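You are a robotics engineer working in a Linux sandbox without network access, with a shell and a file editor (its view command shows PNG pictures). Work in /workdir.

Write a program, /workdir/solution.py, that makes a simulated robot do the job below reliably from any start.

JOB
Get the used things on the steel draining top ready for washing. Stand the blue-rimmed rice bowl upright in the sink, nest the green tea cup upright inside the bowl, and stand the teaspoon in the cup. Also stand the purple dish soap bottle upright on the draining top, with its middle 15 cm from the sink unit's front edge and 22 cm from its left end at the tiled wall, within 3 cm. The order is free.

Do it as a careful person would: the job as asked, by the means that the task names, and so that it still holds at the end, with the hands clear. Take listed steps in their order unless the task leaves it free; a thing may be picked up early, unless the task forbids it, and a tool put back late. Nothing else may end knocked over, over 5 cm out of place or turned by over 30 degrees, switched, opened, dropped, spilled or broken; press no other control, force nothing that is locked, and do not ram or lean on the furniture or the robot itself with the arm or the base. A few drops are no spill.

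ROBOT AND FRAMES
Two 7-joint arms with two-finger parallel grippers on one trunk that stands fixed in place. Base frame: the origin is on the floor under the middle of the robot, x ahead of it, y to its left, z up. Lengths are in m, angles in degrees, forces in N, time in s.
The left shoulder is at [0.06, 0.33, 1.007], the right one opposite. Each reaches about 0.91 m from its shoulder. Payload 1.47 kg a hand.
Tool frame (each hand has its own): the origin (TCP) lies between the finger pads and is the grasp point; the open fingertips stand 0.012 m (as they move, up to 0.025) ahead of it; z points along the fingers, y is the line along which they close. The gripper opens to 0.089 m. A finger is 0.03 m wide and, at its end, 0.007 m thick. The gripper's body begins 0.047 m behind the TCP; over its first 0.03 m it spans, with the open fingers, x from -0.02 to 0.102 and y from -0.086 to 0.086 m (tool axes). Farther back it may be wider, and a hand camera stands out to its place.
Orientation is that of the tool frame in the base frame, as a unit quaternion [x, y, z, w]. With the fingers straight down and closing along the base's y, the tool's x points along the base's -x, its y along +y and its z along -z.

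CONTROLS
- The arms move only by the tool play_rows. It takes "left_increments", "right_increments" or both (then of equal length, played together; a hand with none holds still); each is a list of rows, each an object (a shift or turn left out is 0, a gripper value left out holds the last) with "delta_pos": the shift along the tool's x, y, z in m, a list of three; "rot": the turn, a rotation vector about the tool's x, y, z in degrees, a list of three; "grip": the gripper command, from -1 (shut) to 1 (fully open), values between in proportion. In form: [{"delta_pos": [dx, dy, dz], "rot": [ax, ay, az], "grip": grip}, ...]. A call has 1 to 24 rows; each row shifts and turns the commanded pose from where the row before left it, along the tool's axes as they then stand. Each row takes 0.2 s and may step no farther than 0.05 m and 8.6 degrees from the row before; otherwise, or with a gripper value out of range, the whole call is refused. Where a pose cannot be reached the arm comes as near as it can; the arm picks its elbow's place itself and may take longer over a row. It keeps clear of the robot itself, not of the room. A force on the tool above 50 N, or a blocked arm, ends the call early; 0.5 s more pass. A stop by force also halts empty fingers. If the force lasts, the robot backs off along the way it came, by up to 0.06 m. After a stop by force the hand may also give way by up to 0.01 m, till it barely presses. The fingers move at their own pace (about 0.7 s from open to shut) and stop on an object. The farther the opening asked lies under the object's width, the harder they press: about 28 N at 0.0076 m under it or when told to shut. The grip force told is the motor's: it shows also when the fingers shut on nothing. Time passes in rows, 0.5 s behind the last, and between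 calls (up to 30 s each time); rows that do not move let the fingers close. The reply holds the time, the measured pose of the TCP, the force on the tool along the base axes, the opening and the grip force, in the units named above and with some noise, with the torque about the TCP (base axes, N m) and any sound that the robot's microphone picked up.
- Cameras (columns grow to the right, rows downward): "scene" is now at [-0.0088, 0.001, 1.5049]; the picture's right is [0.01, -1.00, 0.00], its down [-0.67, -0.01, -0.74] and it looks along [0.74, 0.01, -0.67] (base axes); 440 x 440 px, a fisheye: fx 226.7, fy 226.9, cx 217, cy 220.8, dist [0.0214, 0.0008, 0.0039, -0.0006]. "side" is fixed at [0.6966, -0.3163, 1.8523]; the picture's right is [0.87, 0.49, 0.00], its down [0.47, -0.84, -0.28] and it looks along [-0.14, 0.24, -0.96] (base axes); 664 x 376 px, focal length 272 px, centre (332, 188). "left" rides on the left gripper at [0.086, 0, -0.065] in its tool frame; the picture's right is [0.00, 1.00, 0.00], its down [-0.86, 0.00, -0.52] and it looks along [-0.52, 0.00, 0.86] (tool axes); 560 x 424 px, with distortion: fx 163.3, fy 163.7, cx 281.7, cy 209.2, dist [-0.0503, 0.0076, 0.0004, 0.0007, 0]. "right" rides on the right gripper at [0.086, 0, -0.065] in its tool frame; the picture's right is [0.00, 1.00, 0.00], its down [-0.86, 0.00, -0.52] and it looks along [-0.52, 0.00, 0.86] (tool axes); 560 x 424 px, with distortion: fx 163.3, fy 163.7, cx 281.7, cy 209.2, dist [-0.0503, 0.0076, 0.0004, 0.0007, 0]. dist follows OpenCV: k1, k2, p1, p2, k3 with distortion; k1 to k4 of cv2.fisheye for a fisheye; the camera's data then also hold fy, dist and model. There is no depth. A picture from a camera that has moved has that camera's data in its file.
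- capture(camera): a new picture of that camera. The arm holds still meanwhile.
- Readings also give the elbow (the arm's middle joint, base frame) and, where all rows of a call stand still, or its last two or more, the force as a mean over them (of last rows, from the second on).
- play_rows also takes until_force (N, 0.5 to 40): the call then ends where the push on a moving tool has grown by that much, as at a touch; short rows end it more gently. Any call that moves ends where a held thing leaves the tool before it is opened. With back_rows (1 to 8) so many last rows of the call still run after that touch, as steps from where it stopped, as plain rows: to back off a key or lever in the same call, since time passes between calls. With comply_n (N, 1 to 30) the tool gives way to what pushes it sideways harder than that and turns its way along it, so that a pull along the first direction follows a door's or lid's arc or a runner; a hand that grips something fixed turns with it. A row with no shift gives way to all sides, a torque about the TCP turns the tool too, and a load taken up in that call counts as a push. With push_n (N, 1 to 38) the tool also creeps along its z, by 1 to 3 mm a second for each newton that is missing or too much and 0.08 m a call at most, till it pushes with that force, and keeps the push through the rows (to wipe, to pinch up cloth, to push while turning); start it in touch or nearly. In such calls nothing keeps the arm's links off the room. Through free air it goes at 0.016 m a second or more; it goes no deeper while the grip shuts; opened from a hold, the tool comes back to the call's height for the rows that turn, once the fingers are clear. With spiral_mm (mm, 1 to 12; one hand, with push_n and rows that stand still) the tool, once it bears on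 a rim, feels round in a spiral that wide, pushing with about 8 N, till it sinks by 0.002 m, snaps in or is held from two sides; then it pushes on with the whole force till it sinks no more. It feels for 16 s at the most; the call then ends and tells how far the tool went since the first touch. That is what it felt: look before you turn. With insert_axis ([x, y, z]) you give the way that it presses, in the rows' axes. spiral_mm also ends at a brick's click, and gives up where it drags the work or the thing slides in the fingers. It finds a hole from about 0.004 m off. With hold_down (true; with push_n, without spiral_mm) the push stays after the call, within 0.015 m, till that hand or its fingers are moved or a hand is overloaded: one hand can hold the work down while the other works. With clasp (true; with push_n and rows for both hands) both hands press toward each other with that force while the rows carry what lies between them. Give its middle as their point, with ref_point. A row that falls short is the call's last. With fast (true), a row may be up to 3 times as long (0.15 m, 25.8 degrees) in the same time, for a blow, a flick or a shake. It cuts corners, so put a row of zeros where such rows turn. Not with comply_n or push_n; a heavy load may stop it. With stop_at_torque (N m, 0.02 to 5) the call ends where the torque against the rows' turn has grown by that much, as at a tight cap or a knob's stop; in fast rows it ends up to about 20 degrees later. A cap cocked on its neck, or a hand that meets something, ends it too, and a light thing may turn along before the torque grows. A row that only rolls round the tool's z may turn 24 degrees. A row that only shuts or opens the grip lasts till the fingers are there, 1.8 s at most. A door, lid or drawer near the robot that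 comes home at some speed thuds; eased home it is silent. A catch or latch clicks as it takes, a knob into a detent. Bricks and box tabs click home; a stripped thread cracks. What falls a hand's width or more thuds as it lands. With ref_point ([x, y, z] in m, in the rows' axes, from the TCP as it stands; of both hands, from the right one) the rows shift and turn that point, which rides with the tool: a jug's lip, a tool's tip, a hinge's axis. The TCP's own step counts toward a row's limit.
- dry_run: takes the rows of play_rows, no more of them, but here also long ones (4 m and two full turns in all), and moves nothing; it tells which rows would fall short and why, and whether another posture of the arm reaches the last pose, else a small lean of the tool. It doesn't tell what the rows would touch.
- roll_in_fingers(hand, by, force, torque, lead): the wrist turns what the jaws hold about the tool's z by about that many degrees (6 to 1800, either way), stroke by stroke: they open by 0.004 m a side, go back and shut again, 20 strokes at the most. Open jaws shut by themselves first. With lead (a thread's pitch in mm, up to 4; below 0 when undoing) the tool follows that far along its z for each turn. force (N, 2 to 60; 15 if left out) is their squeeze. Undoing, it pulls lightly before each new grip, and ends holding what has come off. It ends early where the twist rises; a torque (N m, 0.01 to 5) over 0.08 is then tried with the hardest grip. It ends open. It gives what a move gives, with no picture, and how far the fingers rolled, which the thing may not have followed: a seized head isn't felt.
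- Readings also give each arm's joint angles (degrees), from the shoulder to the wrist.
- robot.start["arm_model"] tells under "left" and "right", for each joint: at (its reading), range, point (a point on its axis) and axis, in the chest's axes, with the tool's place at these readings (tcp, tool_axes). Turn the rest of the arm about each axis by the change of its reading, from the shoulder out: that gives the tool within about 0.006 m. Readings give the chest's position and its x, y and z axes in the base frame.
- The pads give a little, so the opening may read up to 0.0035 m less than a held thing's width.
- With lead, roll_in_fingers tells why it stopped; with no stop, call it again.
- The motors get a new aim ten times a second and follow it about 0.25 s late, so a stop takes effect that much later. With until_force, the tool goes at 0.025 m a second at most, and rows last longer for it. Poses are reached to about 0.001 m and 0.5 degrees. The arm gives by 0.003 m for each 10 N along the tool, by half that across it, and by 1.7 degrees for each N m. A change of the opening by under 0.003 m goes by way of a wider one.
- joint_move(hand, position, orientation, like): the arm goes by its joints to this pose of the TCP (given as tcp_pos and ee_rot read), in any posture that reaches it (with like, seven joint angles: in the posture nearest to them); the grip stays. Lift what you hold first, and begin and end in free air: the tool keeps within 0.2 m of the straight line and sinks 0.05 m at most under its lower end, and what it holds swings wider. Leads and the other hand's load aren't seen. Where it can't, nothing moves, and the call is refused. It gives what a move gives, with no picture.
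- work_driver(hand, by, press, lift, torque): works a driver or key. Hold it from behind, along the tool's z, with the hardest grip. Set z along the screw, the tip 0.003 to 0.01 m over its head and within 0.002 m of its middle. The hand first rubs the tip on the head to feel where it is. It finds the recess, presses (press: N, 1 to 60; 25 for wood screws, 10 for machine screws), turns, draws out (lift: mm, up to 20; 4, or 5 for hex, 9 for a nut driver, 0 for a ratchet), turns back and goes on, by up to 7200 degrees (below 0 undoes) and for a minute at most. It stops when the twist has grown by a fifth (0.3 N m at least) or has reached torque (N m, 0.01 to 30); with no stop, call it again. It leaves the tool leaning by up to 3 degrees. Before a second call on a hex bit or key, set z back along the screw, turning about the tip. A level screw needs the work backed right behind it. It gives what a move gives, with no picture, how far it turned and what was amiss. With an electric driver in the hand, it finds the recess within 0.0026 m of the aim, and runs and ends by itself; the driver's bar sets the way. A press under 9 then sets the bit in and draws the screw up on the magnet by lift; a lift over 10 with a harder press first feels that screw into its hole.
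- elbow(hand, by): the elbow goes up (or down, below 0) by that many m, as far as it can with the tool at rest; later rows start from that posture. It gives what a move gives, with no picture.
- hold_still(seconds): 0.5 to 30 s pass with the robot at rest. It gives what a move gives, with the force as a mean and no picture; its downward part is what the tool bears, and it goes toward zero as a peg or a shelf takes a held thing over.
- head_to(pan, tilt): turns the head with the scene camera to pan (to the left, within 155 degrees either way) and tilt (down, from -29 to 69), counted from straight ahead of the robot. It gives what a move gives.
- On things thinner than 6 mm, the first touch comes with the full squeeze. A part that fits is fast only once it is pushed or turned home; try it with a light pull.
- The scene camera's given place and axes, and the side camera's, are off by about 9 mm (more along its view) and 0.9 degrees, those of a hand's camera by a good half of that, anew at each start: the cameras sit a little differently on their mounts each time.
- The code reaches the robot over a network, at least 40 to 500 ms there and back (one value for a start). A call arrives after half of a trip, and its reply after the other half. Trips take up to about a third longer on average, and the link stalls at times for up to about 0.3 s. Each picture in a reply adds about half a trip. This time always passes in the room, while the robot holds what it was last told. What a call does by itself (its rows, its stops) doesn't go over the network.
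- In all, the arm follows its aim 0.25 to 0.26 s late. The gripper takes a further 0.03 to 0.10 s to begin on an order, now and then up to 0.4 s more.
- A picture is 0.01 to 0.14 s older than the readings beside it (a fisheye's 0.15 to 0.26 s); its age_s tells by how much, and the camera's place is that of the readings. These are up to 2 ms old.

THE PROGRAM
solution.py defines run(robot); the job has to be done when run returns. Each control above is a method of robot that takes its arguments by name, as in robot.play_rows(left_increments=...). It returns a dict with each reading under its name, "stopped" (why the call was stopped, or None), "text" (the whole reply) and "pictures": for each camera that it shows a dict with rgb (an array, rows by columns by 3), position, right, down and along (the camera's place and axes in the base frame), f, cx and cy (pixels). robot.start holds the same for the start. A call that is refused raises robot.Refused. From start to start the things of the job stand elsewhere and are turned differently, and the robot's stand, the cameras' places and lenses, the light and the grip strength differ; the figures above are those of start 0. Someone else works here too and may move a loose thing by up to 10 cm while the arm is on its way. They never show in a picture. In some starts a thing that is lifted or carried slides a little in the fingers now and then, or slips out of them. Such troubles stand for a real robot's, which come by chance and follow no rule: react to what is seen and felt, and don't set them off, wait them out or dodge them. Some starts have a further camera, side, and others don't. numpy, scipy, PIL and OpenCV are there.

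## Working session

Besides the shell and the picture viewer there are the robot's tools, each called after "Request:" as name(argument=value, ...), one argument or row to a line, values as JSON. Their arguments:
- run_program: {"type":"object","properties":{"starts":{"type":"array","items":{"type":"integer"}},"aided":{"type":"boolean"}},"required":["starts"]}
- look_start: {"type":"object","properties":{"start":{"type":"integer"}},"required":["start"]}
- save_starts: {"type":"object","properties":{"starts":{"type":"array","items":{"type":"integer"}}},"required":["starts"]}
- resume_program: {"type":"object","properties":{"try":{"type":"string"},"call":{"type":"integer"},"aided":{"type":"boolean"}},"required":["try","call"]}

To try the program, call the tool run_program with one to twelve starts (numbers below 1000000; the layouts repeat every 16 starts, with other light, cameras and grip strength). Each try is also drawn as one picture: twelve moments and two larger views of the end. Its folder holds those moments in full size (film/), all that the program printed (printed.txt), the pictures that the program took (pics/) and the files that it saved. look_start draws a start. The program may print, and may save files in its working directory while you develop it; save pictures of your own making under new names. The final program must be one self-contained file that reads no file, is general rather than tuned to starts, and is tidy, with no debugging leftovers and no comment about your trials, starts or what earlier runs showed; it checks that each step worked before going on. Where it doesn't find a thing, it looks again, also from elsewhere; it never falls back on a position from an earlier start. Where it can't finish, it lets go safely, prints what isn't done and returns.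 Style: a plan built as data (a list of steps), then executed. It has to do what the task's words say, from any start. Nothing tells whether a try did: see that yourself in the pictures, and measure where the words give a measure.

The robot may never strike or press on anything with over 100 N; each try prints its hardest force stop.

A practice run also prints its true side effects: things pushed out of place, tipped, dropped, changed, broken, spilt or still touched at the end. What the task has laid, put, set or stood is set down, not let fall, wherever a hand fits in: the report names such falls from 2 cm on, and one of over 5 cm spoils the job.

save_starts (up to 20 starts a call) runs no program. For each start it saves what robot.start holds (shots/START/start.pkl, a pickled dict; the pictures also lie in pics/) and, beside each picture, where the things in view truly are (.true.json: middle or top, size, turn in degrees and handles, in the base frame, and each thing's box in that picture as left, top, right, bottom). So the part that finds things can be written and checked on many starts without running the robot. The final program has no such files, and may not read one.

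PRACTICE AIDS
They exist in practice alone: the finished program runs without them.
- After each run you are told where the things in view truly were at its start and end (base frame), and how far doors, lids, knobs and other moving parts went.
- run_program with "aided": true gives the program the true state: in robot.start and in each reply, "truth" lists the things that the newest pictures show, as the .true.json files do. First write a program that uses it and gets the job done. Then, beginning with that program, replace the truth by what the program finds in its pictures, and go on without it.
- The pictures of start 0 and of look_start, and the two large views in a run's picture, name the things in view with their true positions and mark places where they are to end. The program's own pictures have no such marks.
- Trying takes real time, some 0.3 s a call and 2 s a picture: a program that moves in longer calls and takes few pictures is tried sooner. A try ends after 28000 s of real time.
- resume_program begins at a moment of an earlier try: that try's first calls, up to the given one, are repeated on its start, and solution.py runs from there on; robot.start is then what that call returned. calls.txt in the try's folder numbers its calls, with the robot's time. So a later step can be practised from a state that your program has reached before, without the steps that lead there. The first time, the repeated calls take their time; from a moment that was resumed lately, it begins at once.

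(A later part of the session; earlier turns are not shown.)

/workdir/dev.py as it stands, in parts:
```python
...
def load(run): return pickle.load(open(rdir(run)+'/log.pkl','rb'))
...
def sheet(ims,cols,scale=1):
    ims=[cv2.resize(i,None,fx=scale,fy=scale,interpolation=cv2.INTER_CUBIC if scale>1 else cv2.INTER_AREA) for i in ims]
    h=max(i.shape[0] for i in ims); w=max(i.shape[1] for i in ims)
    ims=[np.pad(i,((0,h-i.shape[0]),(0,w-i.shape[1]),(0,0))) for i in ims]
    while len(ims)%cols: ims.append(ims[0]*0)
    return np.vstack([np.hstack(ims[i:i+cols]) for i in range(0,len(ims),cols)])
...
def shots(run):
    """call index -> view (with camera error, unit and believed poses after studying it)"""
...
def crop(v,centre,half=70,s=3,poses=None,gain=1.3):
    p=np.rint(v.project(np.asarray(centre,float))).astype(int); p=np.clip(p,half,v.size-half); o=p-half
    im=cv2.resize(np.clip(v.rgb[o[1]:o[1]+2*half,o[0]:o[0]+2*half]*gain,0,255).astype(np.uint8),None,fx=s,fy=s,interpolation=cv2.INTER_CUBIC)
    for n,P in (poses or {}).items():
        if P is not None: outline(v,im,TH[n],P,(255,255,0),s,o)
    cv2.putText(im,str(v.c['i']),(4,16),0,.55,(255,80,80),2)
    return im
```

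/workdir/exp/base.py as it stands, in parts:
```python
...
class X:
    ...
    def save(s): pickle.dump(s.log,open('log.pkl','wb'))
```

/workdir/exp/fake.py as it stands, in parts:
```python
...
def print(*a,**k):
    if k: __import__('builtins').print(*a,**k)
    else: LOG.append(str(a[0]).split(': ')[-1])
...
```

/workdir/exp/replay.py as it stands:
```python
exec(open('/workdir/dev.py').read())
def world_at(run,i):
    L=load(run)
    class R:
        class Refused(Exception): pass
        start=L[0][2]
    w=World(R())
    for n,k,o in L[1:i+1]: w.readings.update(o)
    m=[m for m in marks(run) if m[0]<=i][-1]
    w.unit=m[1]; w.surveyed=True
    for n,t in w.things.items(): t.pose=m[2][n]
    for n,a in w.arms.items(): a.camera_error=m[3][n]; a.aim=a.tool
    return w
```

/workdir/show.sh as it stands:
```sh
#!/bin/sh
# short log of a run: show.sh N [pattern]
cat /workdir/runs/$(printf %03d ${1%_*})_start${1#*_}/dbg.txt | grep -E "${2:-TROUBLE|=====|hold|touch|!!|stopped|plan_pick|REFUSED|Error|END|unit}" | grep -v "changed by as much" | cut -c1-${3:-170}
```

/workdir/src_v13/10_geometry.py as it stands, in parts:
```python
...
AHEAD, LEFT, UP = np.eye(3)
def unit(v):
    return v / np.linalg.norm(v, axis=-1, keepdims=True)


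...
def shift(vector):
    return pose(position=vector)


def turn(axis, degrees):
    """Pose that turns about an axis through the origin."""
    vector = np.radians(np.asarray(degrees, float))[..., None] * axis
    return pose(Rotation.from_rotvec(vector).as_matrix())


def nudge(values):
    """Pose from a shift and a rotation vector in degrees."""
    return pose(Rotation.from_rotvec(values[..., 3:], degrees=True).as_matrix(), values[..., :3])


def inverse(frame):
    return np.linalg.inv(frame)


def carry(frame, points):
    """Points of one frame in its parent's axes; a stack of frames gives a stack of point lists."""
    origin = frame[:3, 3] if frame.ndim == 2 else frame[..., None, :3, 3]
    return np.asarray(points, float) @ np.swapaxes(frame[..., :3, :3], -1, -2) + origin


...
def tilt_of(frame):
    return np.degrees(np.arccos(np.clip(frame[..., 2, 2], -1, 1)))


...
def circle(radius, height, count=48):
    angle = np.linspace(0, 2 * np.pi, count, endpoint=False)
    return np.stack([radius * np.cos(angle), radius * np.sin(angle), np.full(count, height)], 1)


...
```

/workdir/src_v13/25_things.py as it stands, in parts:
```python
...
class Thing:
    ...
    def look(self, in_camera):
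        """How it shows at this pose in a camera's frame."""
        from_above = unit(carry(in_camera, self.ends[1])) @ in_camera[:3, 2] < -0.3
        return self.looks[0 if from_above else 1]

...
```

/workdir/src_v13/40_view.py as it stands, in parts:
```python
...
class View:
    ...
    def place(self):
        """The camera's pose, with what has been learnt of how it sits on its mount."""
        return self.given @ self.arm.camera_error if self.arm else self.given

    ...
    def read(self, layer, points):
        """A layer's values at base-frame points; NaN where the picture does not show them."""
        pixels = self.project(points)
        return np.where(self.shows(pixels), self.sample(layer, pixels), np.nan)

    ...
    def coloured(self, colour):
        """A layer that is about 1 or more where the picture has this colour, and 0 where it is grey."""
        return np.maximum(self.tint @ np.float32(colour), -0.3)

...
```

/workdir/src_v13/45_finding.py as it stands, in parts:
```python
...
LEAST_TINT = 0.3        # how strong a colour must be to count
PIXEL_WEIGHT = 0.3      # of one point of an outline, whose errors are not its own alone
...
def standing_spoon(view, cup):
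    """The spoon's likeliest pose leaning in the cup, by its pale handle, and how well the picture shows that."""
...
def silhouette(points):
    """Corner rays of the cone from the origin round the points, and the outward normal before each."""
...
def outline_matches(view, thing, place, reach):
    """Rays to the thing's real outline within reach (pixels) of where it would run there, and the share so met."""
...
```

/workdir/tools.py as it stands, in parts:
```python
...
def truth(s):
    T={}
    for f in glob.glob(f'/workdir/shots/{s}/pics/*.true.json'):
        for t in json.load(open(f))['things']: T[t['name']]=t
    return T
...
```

```bash
cd /workdir; cat dev.py; cat exp/rec.py; cat exp/fake.py; cat exp/mkresume.py; cat /tmp/c1.py; ls runs | tail -30
```

```text
import sys,glob,pickle,json,time
import numpy as np
np.set_printoptions(precision=4,suppress=True,linewidth=200)
for f in sorted(glob.glob('/workdir/src/*.py')): exec(compile(open(f).read(),f,'exec'))
from tools import start,truth,save,project as proj0
def rdir(run): a,b=str(run).split('_') if '_' in str(run) else (run,'*'); return glob.glob(f'/workdir/runs/{int(a):03d}_start{b}')[0]
def load(run): return pickle.load(open(rdir(run)+'/log.pkl','rb'))
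def captures(L):
    st=dict(L[0][2]); out=[]
    for i,(n,k,o) in enumerate(L[1:],1):
        if n=='capture': out.append(dict(i=i,cam=k['camera'],pic=o['pictures'][k['camera']],st=dict(st),truth=o.get('truth')))
        elif n!='dry_run': st.update(o)
    return out
def sheet(ims,cols,scale=1):
    ims=[cv2.resize(i,None,fx=scale,fy=scale,interpolation=cv2.INTER_CUBIC if scale>1 else cv2.INTER_AREA) for i in ims]
    h=max(i.shape[0] for i in ims); w=max(i.shape[1] for i in ims)
    ims=[np.pad(i,((0,h-i.shape[0]),(0,w-i.shape[1]),(0,0))) for i in ims]
    while len(ims)%cols: ims.append(ims[0]*0)
    return np.vstack([np.hstack(ims[i:i+cols]) for i in range(0,len(ims),cols)])
class FA:
    def __init__(s,n): s.name=n; s.camera_error=np.eye(4)
    def reading(s,w): return s.st[f'{s.name}_{w}']
    tool=Arm.tool
def views_of(run,cal=None):
    C=captures(load(run)); A={n:FA(n) for n in ('left','right')}; V=[]
    if cal:
        for n,e in pickle.load(open(cal,'rb')).items(): A[n].camera_error=e
    for c in C:
        a=A.get(c['cam'])
        if c['cam']=='side': continue
        if a: a.st=c['st']
        V.append(View(c['pic'],a)); V[-1].rgb=c['pic']['rgb']; V[-1].c=c
    return V
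def draw3(v,im,P,col,s=1,closed=False,off=(0,0)):
    P=np.asarray(P,float)
    if closed: P=np.vstack([P,P[:1]])
    P=np.vstack([np.linspace(a,b,12 if len(P)<12 else 2) for a,b in zip(P,P[1:])])
    p=v.project(P); ok=((p>-30)&(p<v.size+30)).all(1); p=np.rint((p-off+.5)*s-.5).astype(int)
    for a,b,o,q in zip(p,p[1:],ok,ok[1:]):
        if o and q: cv2.line(im,tuple(map(int,a)),tuple(map(int,b)),col,1,cv2.LINE_AA)
def draw_box(v,im,lo,hi,U,col,s=1):
    c=carry(U,combinations(*zip(lo,hi)).T)
    for a in range(8):
        for b in (1,2,4):
            if not a&b: draw3(v,im,c[[a,a|b]],col,s)
def draw_cyl(v,im,a,b,r,U,col,s=1):
    a,b=carry(U,[a,b]); z=unit(b-a); x=unit(np.cross(z,(a+b)/2-v.place[:3,3])); R=np.transpose([x,np.cross(z,x),z])
    for e in (a,b): draw3(v,im,circle(r,0,24)@R.T+e,col,s,True)
    for sg in (-1,1): draw3(v,im,[a+sg*r*x,b+sg*r*x],col,s)
def triangulate(V,obs):
    A=[];b=[]
    for k,u,w in obs:
        P=V[k].place; d=P[:3,:3]@V[k].rays([[u,w]])[0]; M=np.eye(3)-np.outer(d,d); A.append(M); b.append(M@P[:3,3])
    x=np.linalg.lstsq(np.vstack(A),np.concatenate(b),rcond=None)[0]
    return x,np.abs(np.vstack(A)@x-np.concatenate(b)).max()
def marks(run): return pickle.load(open(rdir(run)+'/marks.pkl','rb'))
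def shots(run):
    """call index -> view (with camera error, unit and believed poses after studying it)"""
    M={m[0]:m for m in marks(run)}; out={}; last=M[min(M)]
    for v in views_of(run):
        i=v.c['i']; m=M.get(i) or M[min(k for k in M if k>=i)]
        if v.arm:
            a=FA(v.arm.name); a.camera_error=m[3][a.name]; a.st=v.c['st']; v.arm=a
        v.unit,v.poses=m[1],m[2]; t=v.c['truth'] or []
        v.truth={x['name']:x for x in (t['things'] if isinstance(t,dict) else t)}; out[i]=v
    return out
TH={t.name:t for t in (rice_bowl(),tea_cup(),soap_bottle(),teaspoon())}
def outline(v,im,th,P,col,s=1,off=(0,0)):
    if th.name=='spoon':
        for k in range(4): draw3(v,im,carry(P,SPOON_EDGE[12*k:12*k+12]),col,s,False,off)
    else:
        c,_=silhouette(carry(inverse(v.place)@P,th.look(inverse(v.place)@P).hull)); draw3(v,im,carry(v.place,c),col,s,True,off)
def crop(v,centre,half=70,s=3,poses=None,gain=1.3):
    p=np.rint(v.project(np.asarray(centre,float))).astype(int); p=np.clip(p,half,v.size-half); o=p-half
    im=cv2.resize(np.clip(v.rgb[o[1]:o[1]+2*half,o[0]:o[0]+2*half]*gain,0,255).astype(np.uint8),None,fx=s,fy=s,interpolation=cv2.INTER_CUBIC)
    for n,P in (poses or {}).items():
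        if P is not None: outline(v,im,TH[n],P,(255,255,0),s,o)
    cv2.putText(im,str(v.c['i']),(4,16),0,.55,(255,80,80),2)
    return im


import pickle as _pickle, traceback as _tb, time as _time
_F=open('dbg.txt','w'); _S={}
_NAMES={'bowl':'used rice bowl','cup':'tea cup','spoon':'teaspoon','bottle':'dish soap bottle'}
def dbg(*a):
    r=_S.get('r'); print('[%3d %6.1f]'%(len(r.log)-1,r.t),*a,file=_F,flush=True)
def _r(v,n=4): return np.round(np.asarray(v,float),n).tolist()
def _pd(T): return '%s h%d t%d'%(_r(T[:3,3]),heading_of(T[:3,0]),round(tilt_of(T)))
class _Rec:
    def __init__(s,r): s._r=r; s.log=[('start',{},r.start)]; s.start=r.start; s.Refused=r.Refused; s.t=0; s.truth={}; s.marks=[]
    def __getattr__(s,n):
        f=getattr(s._r,n)
        def g(**k):
            try: o=f(**k)
            except s.Refused as e: dbg('REFUSED',n,e); raise
            s.log.append((n,k,o)); s.t=o.get('t',s.t)
            if n=='capture':
                tr=o.get('truth') or []
                s.truth={t['name']:t for t in (tr['things'] if isinstance(tr,dict) else tr)}
            if o.get('stopped') and 'by as much' not in o['stopped']: dbg('  stopped:',o['stopped'][:160])
            for l in o['text'].split('\n'):
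                if any(w in l for w in ('leant','sound','heard','thud','left the','slid')): dbg('  !!',l[:160])
            return o
        return g
def _tr(th):
    t=_S['r'].truth.get(_NAMES[th.name])
    if not t or th.pose is None: return ''
    mid={'bowl':.0305,'cup':.039,'bottle':.0945,'spoon':.003}[th.name]
    return 'err %s true yaw %s tilt %s'%(_r(1000*(carry(th.pose,[0,0,mid])-t['centre']),1),t['yaw'],t['tilt'])
def _wrap(owner,name,after):
    f=owner[name] if isinstance(owner,dict) else getattr(owner,name)
    def g(*a,**k):
        t=_time.process_time()
        try: o=f(*a,**k)
        except Trouble as e: dbg(name,'TROUBLE',type(e).__name__,e); raise
        after(o,_time.process_time()-t,*a,**k); return o
    if isinstance(owner,dict): owner[name]=g
    else: setattr(owner,name,g)
def _a_study(o,t,w,v,wanted=None):
    _S['r'].marks.append((len(_S['r'].log)-1,w.unit,{n:(None if x.pose is None else x.pose.copy()) for n,x in w.things.items()},{n:a.camera_error for n,a in w.arms.items()}))
    _S['w']=w
    dbg('study',wanted and wanted.name,o,'%.1fs'%t)
    for n,x in w.things.items():
        if x.pose is not None and x.pose is not _S.get(n): dbg('     ',n,_pd(x.pose),'d%.1f'%(1000*x.doubt),_tr(x))
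        _S[n]=x.pose
_wrap(World,'study',_a_study)
_wrap(World,'check_hold',lambda o,t,w,a: dbg('hold',a.held.name,'%.2f'%o,'open',a.reading('opening'),'in grip',_r(1000*difference(inverse(a.grip.in_hand),inverse(a.in_hand))[0],1),_r(np.degrees(difference(inverse(a.grip.in_hand),inverse(a.in_hand))[1]),1)))
_wrap(Arm,'set_width',lambda o,t,a,*w: dbg('width',_r(w),'->',o,a.reading('grasp_force'),a.reading('contact_force')))
_wrap(Arm,'feel',lambda o,t,a,T,**k: dbg('feel',o,'left',_r(1000*difference(a.tool,T)[0],1),a.reading('contact_force')))
_wrap(Arm,'trace',lambda *a,**k: None)
_G=globals()
_wrap(_G,'plan_pick',lambda o,t,a,th,P: dbg('plan_pick',a.name,th.name,'%.1fs'%t,o.grip and ('grip %.2f all %.2f w %.3f'%(o[0].cost,o.cost,o[0].width),_pd(th.pose@o[0].tool),_r(np.degrees(o[1]),0))))
_wrap(_G,'find_unit',lambda o,t,*a: dbg('unit',_pd(o[0]),'yaw %.2f'%heading_of(o[0][:3,0]),'%.2f %.1fs'%(o[1],t)))
_wrap(_G,'carry_out',lambda o,t,w,st: dbg('=====',st.aim,o))
for _n in ('pick_up','set_down','draw_out'): _wrap(_G,_n,lambda o,t,*a,_n=_n: dbg(_n,'ok',o))
_f0=World.view_from
def _vf(arm,pic):
    v=_f0(arm,pic); w=arm.world
    _S['r'].marks.append((len(_S['r'].log)-1,w.unit,{n:(None if x.pose is None else x.pose.copy()) for n,x in w.things.items()},{n:a.camera_error for n,a in w.arms.items()})); return v
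World.view_from=staticmethod(_vf)
_run=run
def run(robot):
    r=_S['r']=_Rec(robot)
    try: _run(r)
    except BaseException: dbg(_tb.format_exc()); raise
    finally:
        dbg('END'); _pickle.dump(r.log,open('log.pkl','wb')); _pickle.dump(r.marks,open('marks.pkl','wb'))
# kinematic stand-in that runs the real step logic with perfect perception
exec(open('/workdir/exp/offline.py').read().split("if __name__")[0])
LOG=[]; dbg=lambda *a: None
def _go(a,poses):
    q=a.joints
    for T in poses:
        for _ in range(3): q=a.model.approach(q[None],T[None])[0]
    setq(a.world,a,q); a.world.just_seen.clear()
    if a.held: a.world.truth[a.held.name]=a.tool@a.in_hand
def _trace(a,poses,push_n=None,**k):
    if not a.links_clear(poses): raise Trouble('no room to go on')
    before=a.tool; _go(a,poses)
    if push_n:
        w=a.world; th=min(w.things.values(),key=lambda t: t.distance(before[:3,3]+0.02*before[:3,2]))
        d=(a.tool-before)[:3,3]*[1,1,0]; P=w.truth[th.name]
        if th is w.cup: ax=unit(P[:3,2]*[1,1,0]); d=0.5*d+0.5*ax*(d@ax)
        w.truth[th.name]=shift(d)@P; LOG.append('draw %s'%np.round(d[:2],3))
def _feel(a,T,force=3.0,step=0.004):
    hit=step==0.001 or force==2.5
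    if step==0.001: T=shift(0.005*UP)@T
    if force==2.5: T=a.down
    _trace(a,[blend(a.aim,T,u) for u in np.linspace(0,1,8)]); return hit
def _width(a,*ws):
    a.width=ws[-1]; o=a.want.width if len(ws)==2 and ws[-1]==0 and ws[0]==a.want.width+0.004 else ws[-1]
    a.world.readings[a.name+'_opening']=o; return o
Arm.trace,Arm.feel,Arm.set_width=_trace,_feel,_width
def _study(w,v,wanted=None):
    for t in w.things.values():
        if all(a.held is not t for a in w.arms.values()):
            t.pose=w.truth[t.name]; t.doubt=0.004
            if t is wanted: w.just_seen.add(t)
    return True
class _V:
    def __init__(s,a): s.place=a.tool@CAMERA_MOUNT
World.study=_study; World.picture=lambda w,a:_V(a); World.bears_out=lambda *a:True
def _hold(w,a): a.held.pose=a.tool@a.in_hand; return 1
World.check_hold=_hold
_lu,_rf,_pu,_lg=line_up,reach_for,pick_up,let_go
def line_up(a,p,pl): a.down=_lu(a,p,pl); return a.down
def reach_for(a,t,g,q): a.want=g; return _rf(a,t,g,q)
def pick_up(a,t,p): _pu(a,t,p); LOG.append('pick %s %s w%.3f %.1f'%(a.name[0],desc(a.tool),p.grip.width,p.cost))
def let_go(a,t,wd):
    if a.held: P=a.tool@a.in_hand; LOG.append('set %s t%d'%(np.round(a.world.on_unit(carry(P,t.middle)),2),tilt_of(P)))
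    _lg(a,t,wd)
def print(*a,**k):
    if k: __import__('builtins').print(*a,**k)
    else: LOG.append(str(a[0]).split(': ')[-1])
def world_for(s,seed=0,done=()):
    w=mk(s); w.random=np.random.default_rng(seed)
    for st in PLAN:
        if st.thing in done:
            P=st.places(w); w.things[st.thing].pose=P.poses[np.argmin(P.costs+w.random.uniform(0,.01,len(P.costs)))]
    w.truth={n:t.pose for n,t in w.things.items()}
    w.surveyed=False
    for a in list(w.arms.values())[::-1]: persist(park,a)
    w.surveyed=True; LOG.clear()
    return w
def drop(w,th,where,rest,rng):
    """a random resting pose that touches nothing"""
    for _ in range(5000):
        x,y=rng.uniform((0.02,-0.45),(0.45,0.48)) if where!='left' else rng.uniform((0.08,0.03),(0.36,0.11))
        if where=='right': y=rng.uniform(-0.42,-0.2)
        lv=SINK_FLOOR if where!='top' else TOP
        P=turn(UP,rng.uniform(0,360))@rest; P=w.unit@shift([*([x,y]-carry(P,th.middle)[:2]),lv])@P
        pts=w.on_unit(carry(P,th.spheres[:,:3])); c=w.on_unit(carry(P,th.middle))
        if where=='top':
            if (surface_distance(c*[1,1,0]+(TOP-0.03)*UP)>-0.02): continue
        elif (inside_sink(pts)<th.spheres[:,3]).any() or np.linalg.norm((c-DRAIN)[:2])<DRAIN_RADIUS: continue
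        r=w.room_for(th,P[None])[0]
        if r>-0.003 and (where!='near' or r<0.008): th.pose=w.truth[th.name]=P; return c
def trial(s,name,where,rest,seed):
    order=[st.thing for st in PLAN]; w=world_for(s,seed,order[:order.index(name)]); th=w.things[name]
    c=drop(w,th,where,th.rests[rest],np.random.default_rng(seed)); t=time.time(); ax=np.diff(carry(th.pose,th.ends),axis=0)[0]
    ok=carry_out(w,PLAN[order.index(name)])
    L=[k for k,_ in itertools.groupby(LOG)]
    print('OK  ' if ok else 'FAIL',s,name,where,rest,seed,np.round(c[:2],3),'ax%d'%heading_of(ax),'%.0fs'%(time.time()-t),'|',' ; '.join(L)[:260],flush=True)
    return ok
if __name__=='__main__':
    name,where,rest=sys.argv[1],sys.argv[2],int(sys.argv[3])
    for seed in range(int(sys.argv[4]),int(sys.argv[5])): trial(seed%16,name,where,rest,seed)
# usage: mkresume.py RUN CALL body.py  -> solution.py that rebuilds the world as it was at that call and runs body(world)
exec(open('/workdir/dev.py').read())
run,i,body=sys.argv[1],int(sys.argv[2]),sys.argv[3]
L=load(run); st=dict(L[0][2])
for n,k,o in L[1:i+1]: st.update(o)
st={k:v for k,v in st.items() if k not in('pictures','truth','text')}
m=[m for m in marks(run) if m[0]<=i][-1]
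src=''.join(open(f).read() for f in sorted(glob.glob('/workdir/src/*.py')))+open('/workdir/exp/rec.py').read()
src+='\n_START=%r\n_STATE=%r\n'%(json.loads(json.dumps(st,default=lambda a:np.asarray(a).tolist())),(m[1].tolist(),{n:P.tolist() for n,P in m[2].items() if P is not None},{n:E.tolist() for n,E in m[3].items()}))
src+=open('/workdir/exp/drag1.py').read()+open(body).read()+'\ndef _run(r): body(_main(r))\n'
open('/workdir/solution.py','w').write(src)
exec(open('/workdir/exp/replay.py').read())
ims=[]
for run in ('24_8','24_17','24_21'):
    S=shots(run); n=0; last=None
    for i,v in S.items():
        t=v.truth.get('tea cup')
        if not t or not v.arm or t['centre'][2]>0.66: continue
        c=np.array(t['centre']); d=np.linalg.norm(v.place[:3,3]-c)
        if d>0.3 or not v.shows(v.project(c[None]))[0]: continue
        key=(t['centre'],t['yaw'],t['tilt'])
        if key!=last: print(run,i,np.round(carry(inverse(v.unit),c),3),t['yaw'],t['tilt'])
        last=key
        if n<6: ims.append(crop(v,c,62,2,{'cup':v.poses['cup']})); n+=1
save('t',sheet(ims,6))
022_start37
022_start39
022_start45
022_start46
022_start49
022_start50
022_start51
022_start52
022_start53
022_start54
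023_start2000
023_start2003
023_start2004
023_start2007
023_start2008
023_start2009
023_start2010
023_start2011
023_start2012
023_start2013
023_start2014
023_start2015
024_start1
024_start17
024_start21
024_start22
024_start24
024_start5
024_start6
024_start8
```

```bash
cd /workdir; python /tmp/c1.py
```

```text
24_8 75 [ 0.33  -0.139  0.655] 105.0 118
24_8 164 [ 0.33  -0.138  0.654] 101.0 122
24_17 103 [ 0.267 -0.143  0.644] 26.0 97
24_21 81 [ 0.264 -0.151  0.647] -84.0 141
```

View /workdir/pics/t.png

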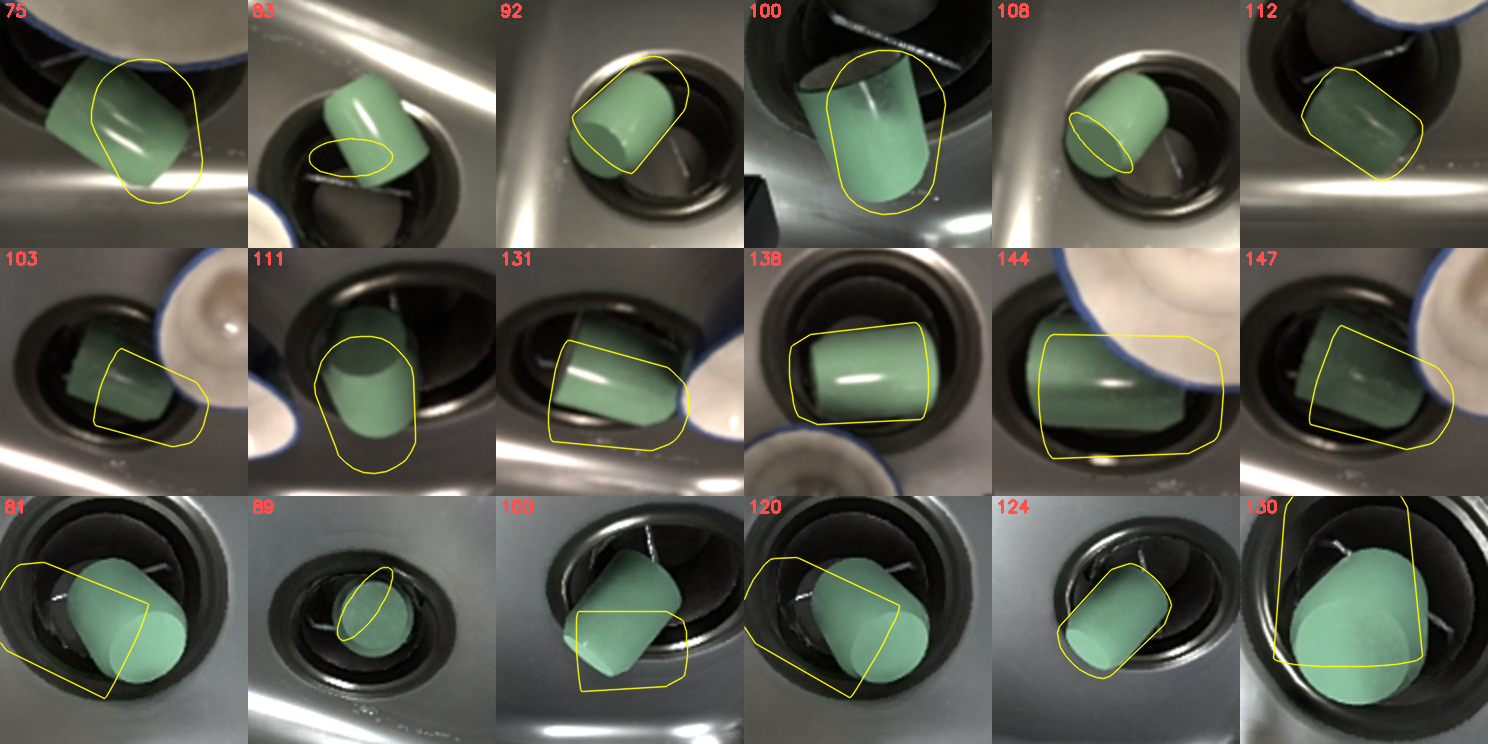

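```bash
cd /workdir; cat > exp/states.py <<'EOF'
exec(open('/workdir/exp/replay.py').read())
NAMES={'bowl':'used rice bowl','cup':'tea cup','spoon':'teaspoon','bottle':'dish soap bottle'}
def states(run,names=('bowl','cup','bottle'),far=0.34):
    """groups of close views in which a thing kept its place"""
    S=shots(run); out=[]
    for n in names:
        cur=None
        for i,v in S.items():
            t=v.truth.get(NAMES[n])
            if not t or not v.arm: continue
            c=np.array(t['centre'])
            if cur is None or np.linalg.norm(c-cur['c'])>0.002 or abs(t['tilt']-cur['tilt'])>3:
                cur=dict(run=run,name=n,c=c,tilt=t['tilt'],yaw=t['yaw'],views=[],u=carry(inverse(v.unit),c),t=t); out.append(cur)
            sight=c-v.place[:3,3]; d=np.linalg.norm(sight)
            if 0.18<d<far and unit(sight)@v.place[:3,2]>0.8 and v.opening>0.03 and all(np.linalg.norm(v.place[:3,3]-o.place[:3,3])>0.07 for o in cur['views']): cur['views'].append(v)
    return out
if __name__=='__main__':
    for run in sys.argv[1:]:
        for s in states(run):
            if len(s['views'])>=2 and s['tilt']>5: print(run,s['name'],np.round(s['u'],3),s['tilt'],s['yaw'],[v.c['i'] for v in s['views']])
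EOF
python exp/states.py 24_1 24_5 24_6 24_8 24_17 24_21 24_22 24_24; python - <<'EOF'
exec(open('/workdir/exp/replay.py').read())
S=shots('24_8'); print(S[75].truth['tea cup'])
EOF
```

```text
24_5 cup [ 0.306 -0.131  0.647] 52 -21.0 [66, 69]
24_6 bowl [ 0.175 -0.138  0.678] 46 -149.0 [36, 40, 44, 57, 71, 77, 84]
24_6 cup [ 0.183 -0.113  0.694] 29 81.0 [143, 146]
24_8 cup [ 0.33  -0.139  0.655] 118 105.0 [75, 83, 92, 100, 112]
24_8 cup [ 0.33  -0.138  0.654] 122 101.0 [173, 186]
24_8 bottle [0.1   0.024 0.728] 36 -91.0 [266, 286, 290, 293, 299]
24_8 bottle [0.106 0.048 0.728] 36 -109.0 [350, 367, 370, 394, 543, 562, 565]
24_17 cup [ 0.267 -0.143  0.644] 97 26.0 [89, 103, 111, 131, 138, 144, 333]
24_21 bowl [0.144 0.085 0.678] 30 86.0 [234, 262, 266]
24_21 cup [ 0.264 -0.151  0.647] 141 -84.0 [81, 89, 100, 160, 181, 242]
{'name': 'tea cup', 'centre': [0.675, -0.14, 0.655], 'size': [0.066, 0.063, 0.078], 'yaw': 105.0, 'tilt': 118, 'foot_top_z': [0.599, 0.71]}
```

```bash
cd /workdir; cat > exp/free.py <<'EOF'
exec(open('/workdir/exp/states.py').read().split("if __name__")[0])
WAYS=circle(1,0,16)[:,:2]
def patches(view,colour):
    mask = cv2.morphologyEx(np.uint8(view.coloured(colour) > 2 * LEAST_TINT), cv2.MORPH_CLOSE, np.ones((7, 7)))
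    _, labels, sizes, _ = cv2.connectedComponentsWithStats(mask * (view.hidden == 0))
    return [np.argwhere(labels==k)[:,::-1] for k in 1 + np.argsort(-sizes[1:, -1])[:2] if sizes[k, -1] > 60]
if __name__=='__main__':
    ims=[]
    for run in sys.argv[1:]:
        for s in states(run):
            if len(s['views'])>=2 and s['tilt']>5:
                th=TH[s['name']]
                for v in s['views'][:3]:
                    rgb=v.rgb.copy(); v.rgb=rgb.copy()
                    for k,p in enumerate(patches(v,th.colour)):
                        cv2.polylines(v.rgb,[cv2.convexHull(p.astype(np.int32))],True,[(255,255,0),(255,0,0)][k],1)
                    ims.append(crop(v,s['c'],80,1)); v.rgb=rgb
    save('t',sheet(ims,9))
EOF
python exp/free.py 24_5 24_6 24_8 24_17 24_21 24_22
```

```text
(no output)
```

View /workdir/pics/t.png

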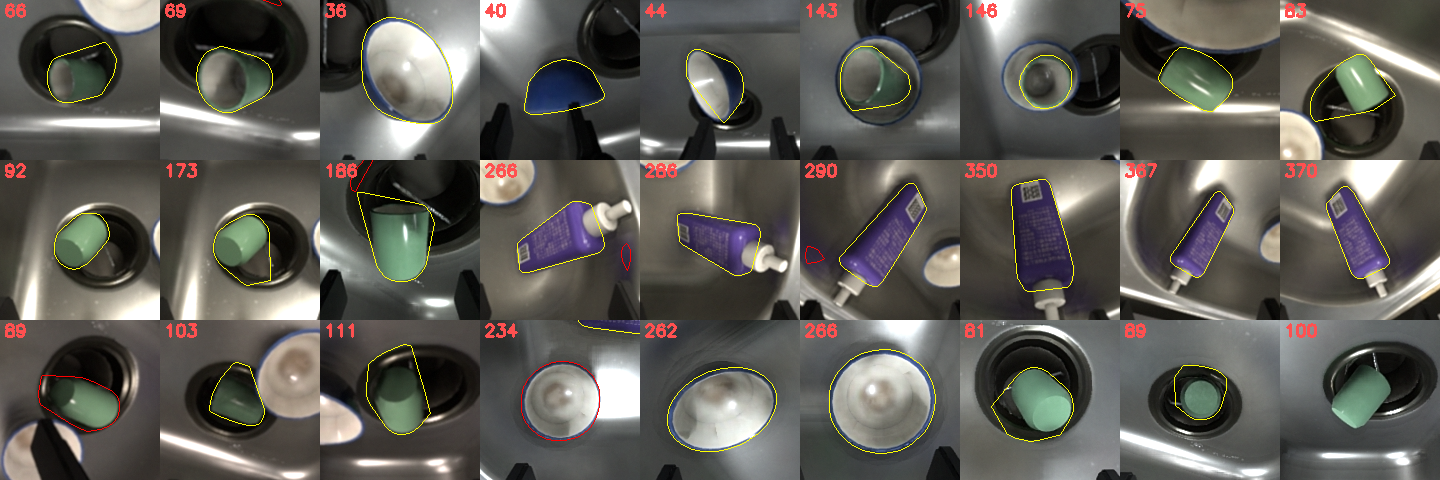

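```bash
cd /workdir; grep -c "set_down TROUBLE.*met something" runs/*/dbg.txt | grep -v ":0"; echo; grep -h "^\[.*hold " runs/02[0-3]*/dbg.txt | awk '{for(i=1;i<=NF;i++) if($i=="hold"){n=$(i+1); m=$(i+2); b=(m<0.5)?"poor":(m<0.65?"fair":"good"); c[n" "b]++}} END{for(k in c) print k,c[k]}' | sort
cat > exp/free.py <<'EOF'
exec(open('/workdir/exp/states.py').read().split("if __name__")[0])
def fit_many(views, thing, start, freedom, pivot=None, gates=(12, 5, 2.5)):
    pivot = shift(carry(start, thing.middle)) if pivot is None else pivot
    spread = np.diag(freedom)[np.asarray(freedom) > 0]
    values, in_pivot = np.zeros(len(spread)), inverse(pivot) @ start
    def placed(values):
        return pivot @ nudge(values @ spread) @ in_pivot
    def misfit(values, *sightings):
        place = placed(values)
        return np.concatenate([(rays @ silhouette(carry(to_camera @ place, hull))[1].T).max(1) * weight
                               for rays, to_camera, hull, weight in sightings] + [values])
    for gate in gates:
        sightings = [(outline_matches(view, thing, placed(values), gate)[0], inverse(view.place),
                      thing.look(inverse(view.place) @ placed(values)).hull, view.focal * PIXEL_WEIGHT) for view in views]
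        if sum(len(s[0]) for s in sightings) < 12:
            return start, 0.0
        values = least_squares(misfit, values + 1e-3, args=sightings, loss="soft_l1", f_scale=gate / 20, diff_step=1e-3, max_nfev=10).x
    return placed(values), np.mean([outline_matches(view, thing, placed(values), 1)[1] for view in views])
def free(views,thing,middle):
    spins=(0,90) if thing.name=='bottle' else (0,)
    att=[turn(UP,h)@turn(AHEAD,t)@turn(UP,s) for t,n in ((0,1),(45,6),(90,8),(135,6),(180,1)) for h in np.arange(n)*360/n for s in spins]
    fits=[fit_many(views,thing,shift(middle)@a@shift(-thing.middle),[.03,.03,.03,40,40,40],gates=(20,10,5)) for a in att]
    fits.sort(key=lambda f:-f[1])
    fits=[fit_many(views,thing,f[0],[.01,.01,.01,20,20,20],gates=(5,2.5)) for f in fits[:5]]
    fits.sort(key=lambda f:-f[1])
    return fits
MID={'bowl':.0305,'cup':.039,'bottle':.0945}
if __name__=='__main__':
    ims=[]; rng=np.random.default_rng(0)
    for run in sys.argv[1:]:
        for s in states(run):
            if len(s['views'])>=3 and s['tilt']>5 or len(s['views'])==2 and s['tilt']>20:
                th=TH[s['name']]; V=s['views'][:3]; t=time.time()
                F=free(V,th,s['c']+unit(rng.normal(size=3))*0.02); P=F[0][0]
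                print(run,s['name'],s['tilt'],len(V),'%.1fs'%(time.time()-t),'err',np.round(1000*(carry(P,[0,0,MID[th.name]])-s['c']),1),[(int(tilt_of(p)),round(m,2)) for p,m in F],flush=True)
                for v in (V+V)[:3]: ims.append(crop(v,s['c'],80,1,{th.name:P}))
    save('t',sheet(ims,9))
EOF
python exp/free.py 24_5 24_6 24_8 24_17 24_21 24_22
```

```text
runs/012_start32/dbg.txt:1
runs/012_start42/dbg.txt:22
runs/012_start47/dbg.txt:8
runs/020_start37/dbg.txt:4
runs/024_start5/dbg.txt:6
runs/024_start6/dbg.txt:6

bottle fair 13
bottle good 18
bottle poor 6
bowl good 36
cup fair 1
cup good 48
spoon good 59
spoon poor 12
24_5 cup 52 2 2.1s err [-0.1 -2.6 -3.1] [(48, np.float64(0.96)), (48, np.float64(0.96)), (48, np.float64(0.95)), (48, np.float64(0.95)), (131, np.float64(0.67))]
24_6 bowl 46 3 2.7s err [-11.2 -38.5  42.4] [(134, np.float64(0.7)), (45, np.float64(0.7)), (134, np.float64(0.69)), (134, np.float64(0.69)), (134, np.float64(0.69))]
24_6 cup 29 2 2.2s err [-1.9 -1.1  0.7] [(29, np.float64(0.98)), (29, np.float64(0.98)), (29, np.float64(0.98)), (29, np.float64(0.98)), (171, np.float64(0.55))]
24_8 cup 118 3 3.0s err [-4.1 -1.2  2.6] [(117, np.float64(0.71)), (117, np.float64(0.7)), (117, np.float64(0.7)), (117, np.float64(0.7)), (117, np.float64(0.7))]
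24_8 cup 122 2 2.1s err [ 0.1 -0.8  6.5] [(145, np.float64(0.6)), (114, np.float64(0.6)), (114, np.float64(0.59)), (114, np.float64(0.57)), (128, np.float64(0.48))]
24_8 bottle 36 3 7.0s err [2.7 0.8 1.3] [(36, np.float64(0.65)), (36, np.float64(0.6)), (143, np.float64(0.52)), (36, np.float64(0.52)), (35, np.float64(0.48))]
24_8 bottle 36 3 5.5s err [2.4 0.4 2.7] [(35, np.float64(0.7)), (144, np.float64(0.7)), (34, np.float64(0.7)), (35, np.float64(0.69)), (35, np.float64(0.69))]
24_17 cup 97 3 2.5s err [1.  0.8 3. ] [(96, np.float64(0.75)), (95, np.float64(0.75)), (96, np.float64(0.75)), (96, np.float64(0.74)), (158, np.float64(0.44))]
24_21 bowl 30 3 2.8s err [ 0.5 -0.1  0. ] [(30, np.float64(1.0)), (149, np.float64(1.0)), (149, np.float64(1.0)), (149, np.float64(1.0)), (30, np.float64(1.0))]
24_21 cup 141 3 2.8s err [-0.8  1.1  1.2] [(137, np.float64(0.73)), (137, np.float64(0.73)), (137, np.float64(0.72)), (137, np.float64(0.72)), (137, np.float64(0.71))]
```

View /workdir/pics/t.png

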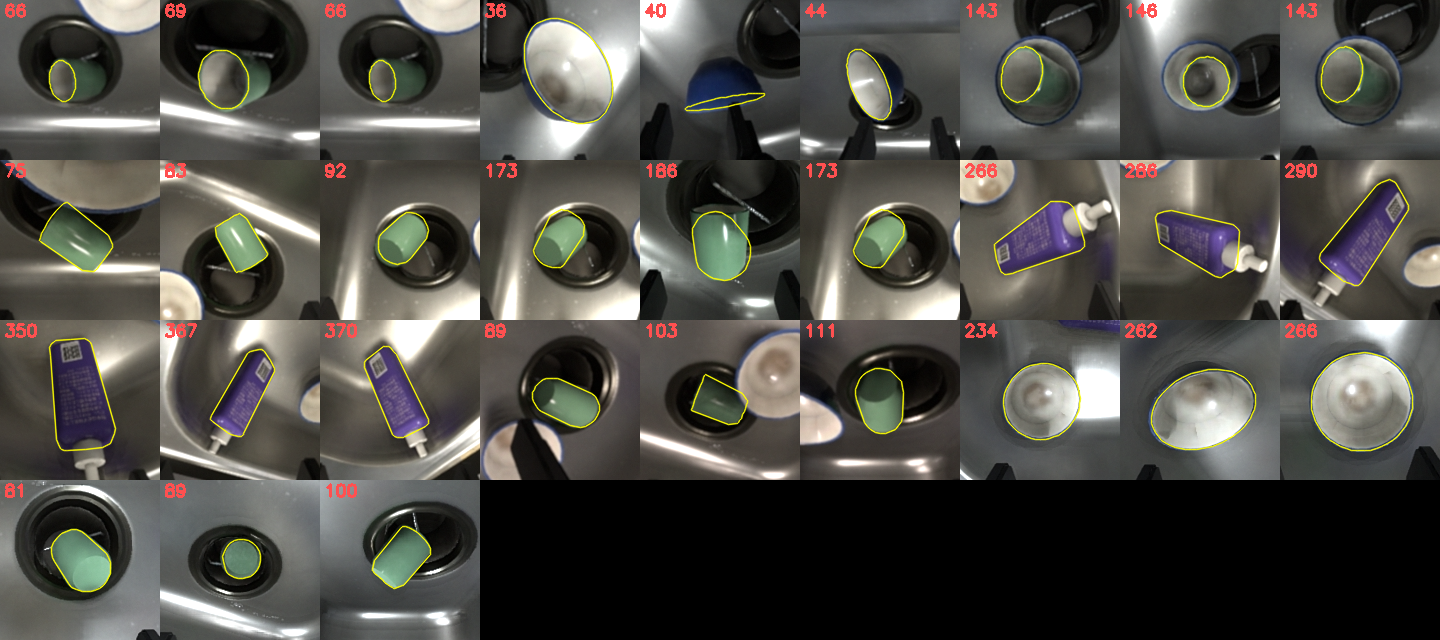

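```bash
cd /workdir; ./show.sh 24_24 "DROPPED|spoon|feel|width|TROUBLE|=====" 190 | awk '/DROPPED spoon/{f=1} f' | head -60
```

```text
[ 80  173.2] DROPPED spoon [0.14, 0.143, 0.902]
[ 80  173.2] set_down TROUBLE Trouble the left arm did not arrive: test drop
[ 81  174.8] width [0.0082, 0.024] -> 0.0241 0.1 [-0.3, 0.2, -0.2]
[ 85  179.8] study spoon False 4.9s
[ 85  179.8]       spoon [0.4754, 0.1604, 0.8] h110 t0 dinf err [-4.6, -8.6, 0.0] true yaw 100.0 tilt 180
[ 88  188.8] study spoon False 5.0s
[ 91  199.2] study spoon True 5.4s
[ 91  199.2]       spoon [0.4833, 0.1609, 0.8] h100 t0 d6.1 err [3.3, -8.1, 0.0] true yaw 100.0 tilt 180
[ 91  199.2] plan_pick left spoon 4.4s ('grip 0.08 all 1.69 w 0.008', '[0.4895, 0.127, 0.8291] h100 t150', [23.0, 28.0, 18.0, 94.0, -27.0, 85.0, 150.0])
[ 92  210.6] width [0.024] -> 0.0241 0.2 [0.2, -0.1, -0.4]
[ 96  217.5] study spoon True 5.1s
[ 96  217.5]       spoon [0.4807, 0.1634, 0.8] h97 t0 d3.8 err [0.7, -5.6, 0.0] true yaw 100.0 tilt 180
[ 98  228.6] feel False left [0.0, -0.6, -0.4] [-0.4, 0.4, 0.9]
[ 99  231.6] feel False left [0.0, -0.3, 0.2] [0.5, 0.9, 0.4]
[100  232.8] width [0.024, 0.024] -> 0.0241 0.1 [-0.1, -0.5, 0.2]
[101  234.6] pick_up TROUBLE Trouble the fingers did not get hold of the spoon
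[104  237.7] study spoon False 5.4s
[108  251.0] study spoon True 4.9s
[108  251.0]       spoon [0.4819, 0.1581, 0.8] h99 t0 d6.0 err [1.9, -10.9, 0.0] true yaw 100.0 tilt 180
[108  251.0] plan_pick left spoon 4.4s ('grip 0.08 all 1.71 w 0.008', '[0.4868, 0.1291, 0.8285] h99 t160', [39.0, 18.0, -5.0, 106.0, -14.0, 71.0, 139.0])
[109  262.1] width [0.024] -> 0.0241 0.1 [0.0, 0.5, -0.5]
[113  269.3] study spoon False 4.9s
[113  269.3] pick_up TROUBLE Moved the spoon is not to be seen where it was
[116  277.8] study spoon False 4.3s
[120  289.9] study spoon True 4.9s
[120  289.9]       spoon [0.4825, 0.1572, 0.8] h101 t0 d6.1 err [2.5, -11.8, 0.0] true yaw 100.0 tilt 180
[120  289.9] plan_pick left spoon 4.5s ('grip 0.08 all 1.66 w 0.008', '[0.4882, 0.1283, 0.8285] h101 t160', [25.0, 19.0, 10.0, 105.0, -18.0, 73.0, 144.0])
[121  301.0] width [0.024] -> 0.0241 0.1 [0.5, -0.5, -0.2]
[125  308.3] study spoon False 4.1s
[125  308.3] pick_up TROUBLE Moved the spoon is not to be seen where it was
[128  316.2] study spoon False 3.7s
[131  324.0] study spoon True 4.8s
[131  324.0]       spoon [0.4783, 0.1686, 0.8] h98 t0 d5.9 err [-1.7, -0.4, 0.0] true yaw 100.0 tilt 180
[131  324.0] plan_pick left spoon 3.0s ('grip 0.08 all 1.58 w 0.008', '[0.4837, 0.1345, 0.8291] h98 t150', [31.0, 25.0, 8.0, 98.0, -23.0, 82.0, 146.0])
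[132  333.5] width [0.024] -> 0.0241 0.0 [-0.5, 0.3, 0.0]
[135  337.1] study spoon True 4.5s
[135  337.1]       spoon [0.4805, 0.1643, 0.8] h98 t0 d3.7 err [0.5, -4.7, 0.0] true yaw 100.0 tilt 180
[137  347.6] feel False left [-0.2, 0.7, -0.5] [0.1, 1.0, -0.5]
[138  350.5] feel False left [0.2, 0.1, -0.3] [-0.2, -0.4, -0.6]
[139  351.8] width [0.024, 0.024] -> 0.0241 0.1 [-0.1, -0.1, 1.0]
[140  353.5] pick_up TROUBLE Trouble the fingers did not get hold of the spoon
[143  356.6] study spoon False 4.1s
[146  364.9] study spoon True 4.0s
[146  364.9]       spoon [0.4783, 0.1721, 0.8] h98 t0 d6.0 err [-1.7, 3.1, 0.0] true yaw 100.0 tilt 180
[146  364.9] plan_pick left spoon 3.3s ('grip 0.08 all 1.57 w 0.008', '[0.4829, 0.1431, 0.8285] h98 t160', [12.0, 17.0, 23.0, 108.0, -22.0, 72.0, 144.0])
[147  373.9] width [0.024] -> 0.0241 0.0 [-0.3, -0.3, 0.0]
[150  377.5] study spoon False 3.8s
[150  377.5] pick_up TROUBLE Moved the spoon is not to be seen where it was
[153  385.3] study spoon False 3.9s
[156  393.2] study spoon True 3.9s
[156  393.2]       spoon [0.4787, 0.1732, 0.8] h98 t0 d6.1 err [-1.3, 4.2, 0.0] true yaw 100.0 tilt 180
[156  393.2] plan_pick left spoon 3.0s ('grip 0.08 all 1.56 w 0.008', '[0.4833, 0.1441, 0.8285] h98 t160', [13.0, 17.0, 22.0, 108.0, -22.0, 72.0, 144.0])
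[157  401.8] width [0.024] -> 0.0241 0.0 [0.9, 0.3, 0.1]
[160  405.4] study spoon False 3.7s
[160  405.4] pick_up TROUBLE Moved the spoon is not to be seen where it was
[163  412.6] study spoon True 4.2s
[163  412.6]       spoon [0.479, 0.1677, 0.8] h98 t0 d4.4 err [-1.0, -1.3, 0.0] true yaw 100.0 tilt 180
[163  412.6] plan_pick left spoon 3.0s ('grip 0.08 all 1.46 w 0.008', '[0.4836, 0.1386, 0.8285] h98 t160', [21.0, 17.0, 13.0, 108.0, -19.0, 71.0, 142.0])
[164  421.4] width [0.024] -> 0.0241 0.1 [0.4, -0.1, -0.7]
[167  424.1] study spoon False 3.8s
```

```bash
cd /workdir; cat > exp/handle.py <<'EOF'
exec(open('/workdir/exp/replay.py').read())
import os
res=[]
for d in sorted(glob.glob('runs/022_*')+glob.glob('runs/024_*')):
    run=str(int(d[5:8]))+'_'+d.split('start')[1]
    for i,v in shots(run).items():
        c,s=v.truth.get('tea cup'),v.truth.get('teaspoon'); P=v.poses['cup']
        if not v.arm or not c or P is None or c['centre'][2]>0.72 or c['tilt']>8 or np.linalg.norm(carry(P,[0,0,.039])-c['centre'])>0.006: continue
        sight=np.array(c['centre'])-v.place[:3,3]
        if np.linalg.norm(sight)>0.33 or unit(sight)@v.place[:3,2]<0.7 or v.opening<0.02 or 0.05<v.opening<0.07: continue
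        inside=s is not None and np.linalg.norm(np.subtract(s['centre'],c['centre'])[:2])<0.04 and s['centre'][2]<0.74 and s['centre'][2]>0.69
        F,sc=standing_spoon(v,P); res.append((run,i,inside,sc,F,np.linalg.norm(sight),None if not inside else np.linalg.norm(carry(F,[0,0,.003])-s['centre'])))
pickle.dump(res,open('/tmp/handle.pkl','wb'))
for ins in (True,False):
    sc=np.array([r[3] for r in res if r[2]==ins]); print(ins,len(sc),np.round(np.percentile(sc,[0,5,25,50,75,90,95,99,100]),2))
print([(r[0],r[1],round(r[3],2)) for r in res if not r[2] and r[3]>0.38])
print([(r[0],r[1],round(r[3],2),round(r[6],3)) for r in res if r[2] and (r[3]<0.55 or r[6]>0.008)])
EOF
python exp/handle.py 2>&1 | sed 's/np.float[0-9]*//g'
```

```text
True 55 [0.1  0.13 0.19 0.37 0.63 0.74 0.8  0.85 0.87]
False 24 [0.09 0.09 0.13 0.2  0.24 0.39 0.59 0.68 0.7 ]
[('24_6', 194, (0.42)), ('24_6', 243, (0.62)), ('24_6', 350, (0.7))]
[('22_33', 112, (0.16), (0.041)), ('22_33', 156, (0.21), (0.022)), ('22_33', 159, (0.13), (0.037)), ('22_33', 162, (0.67), (0.011)), ('22_36', 134, (0.18), (0.04)), ('22_36', 137, (0.67), (0.009)), ('22_36', 178, (0.43), (0.011)), ('22_37', 112, (0.14), (0.016)), ('22_37', 175, (0.25), (0.011)), ('22_37', 178, (0.14), (0.024)), ('22_37', 182, (0.69), (0.017)), ('22_39', 134, (0.51), (0.01)), ('22_39', 177, (0.3), (0.011)), ('22_39', 180, (0.71), (0.011)), ('22_45', 110, (0.19), (0.035)), ('22_45', 152, (0.23), (0.007)), ('22_45', 155, (0.57), (0.011)), ('22_46', 143, (0.18), (0.036)), ('22_46', 146, (0.48), (0.009)), ('22_46', 185, (0.27), (0.016)), ('22_46', 188, (0.17), (0.05)), ('22_49', 110, (0.18), (0.021)), ('22_49', 153, (0.13), (0.031)), ('22_49', 156, (0.46), (0.012)), ('22_50', 113, (0.17), (0.03)), ('22_50', 116, (0.4), (0.035)), ('22_50', 161, (0.36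), (0.013)), ('22_50', 164, (0.63), (0.017)), ('22_51', 139, (0.22), (0.004)), ('22_51', 182, (0.48), (0.01)), ('22_52', 136, (0.13), (0.016)), ('22_52', 179, (0.26), (0.011)), ('22_52', 182, (0.61), (0.011)), ('22_53', 111, (0.19), (0.052)), ('22_53', 156, (0.22), (0.011)), ('22_53', 159, (0.6), (0.011)), ('22_54', 107, (0.19), (0.012)), ('22_54', 150, (0.24), (0.034)), ('22_54', 153, (0.25), (0.019)), ('22_54', 156, (0.66), (0.009)), ('24_1', 167, (0.38), (0.009)), ('24_1', 200, (0.1), (0.043)), ('24_1', 269, (0.49), (0.021)), ('24_5', 335, (0.37), (0.01)), ('24_5', 365, (0.36), (0.03))]
```

```bash
cd /workdir; python - <<'EOF'
exec(open('/workdir/exp/replay.py').read())
res=pickle.load(open('/tmp/handle.pkl','rb')); S=shots('24_6'); ims=[]
for r in res:
    if r[0]=='24_6' and r[1] in (194,243,350):
        v=S[r[1]]; ims.append(crop(v,carry(v.poses['cup'],[0,0,.06]),55,3,{'spoon':r[4]})); print(v.truth['tea cup'], v.truth.get('teaspoon'))
S=shots('24_24')
for i in (85,91,96,113,135):
    v=S[i]; ims.append(crop(v,[0.48,0.169,0.8],55,3,{'spoon':v.poses['spoon']} if i==135 else None))
print(v.truth['teaspoon'])
save('t',sheet(ims,4))
EOF
```

```text
{'name': 'tea cup', 'centre': [0.526, -0.11, 0.687], 'size': [0.066, 0.063, 0.078], 'yaw': 71.0, 'tilt': 0, 'foot_top_z': [0.648, 0.726]} {'name': 'teaspoon', 'centre': [0.575, 0.079, 0.643], 'size': [0.129, 0.024, 0.007], 'yaw': -176.0, 'tilt': 180, 'foot_top_z': [0.64, 0.647]}
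{'name': 'tea cup', 'centre': [0.526, -0.11, 0.687], 'size': [0.066, 0.063, 0.078], 'yaw': 71.0, 'tilt': 0, 'foot_top_z': [0.648, 0.726]} {'name': 'teaspoon', 'centre': [0.575, 0.079, 0.643], 'size': [0.129, 0.024, 0.007], 'yaw': -176.0, 'tilt': 180, 'foot_top_z': [0.64, 0.647]}
{'name': 'tea cup', 'centre': [0.526, -0.11, 0.687], 'size': [0.066, 0.063, 0.078], 'yaw': 71.0, 'tilt': 0, 'foot_top_z': [0.648, 0.726]} {'name': 'teaspoon', 'centre': [0.575, 0.079, 0.643], 'size': [0.129, 0.024, 0.007], 'yaw': -176.0, 'tilt': 180, 'foot_top_z': [0.64, 0.647]}
{'name': 'teaspoon', 'centre': [0.48, 0.169, 0.803], 'size': [0.129, 0.024, 0.007], 'yaw': 100.0, 'tilt': 180, 'foot_top_z': [0.8, 0.807]}
```

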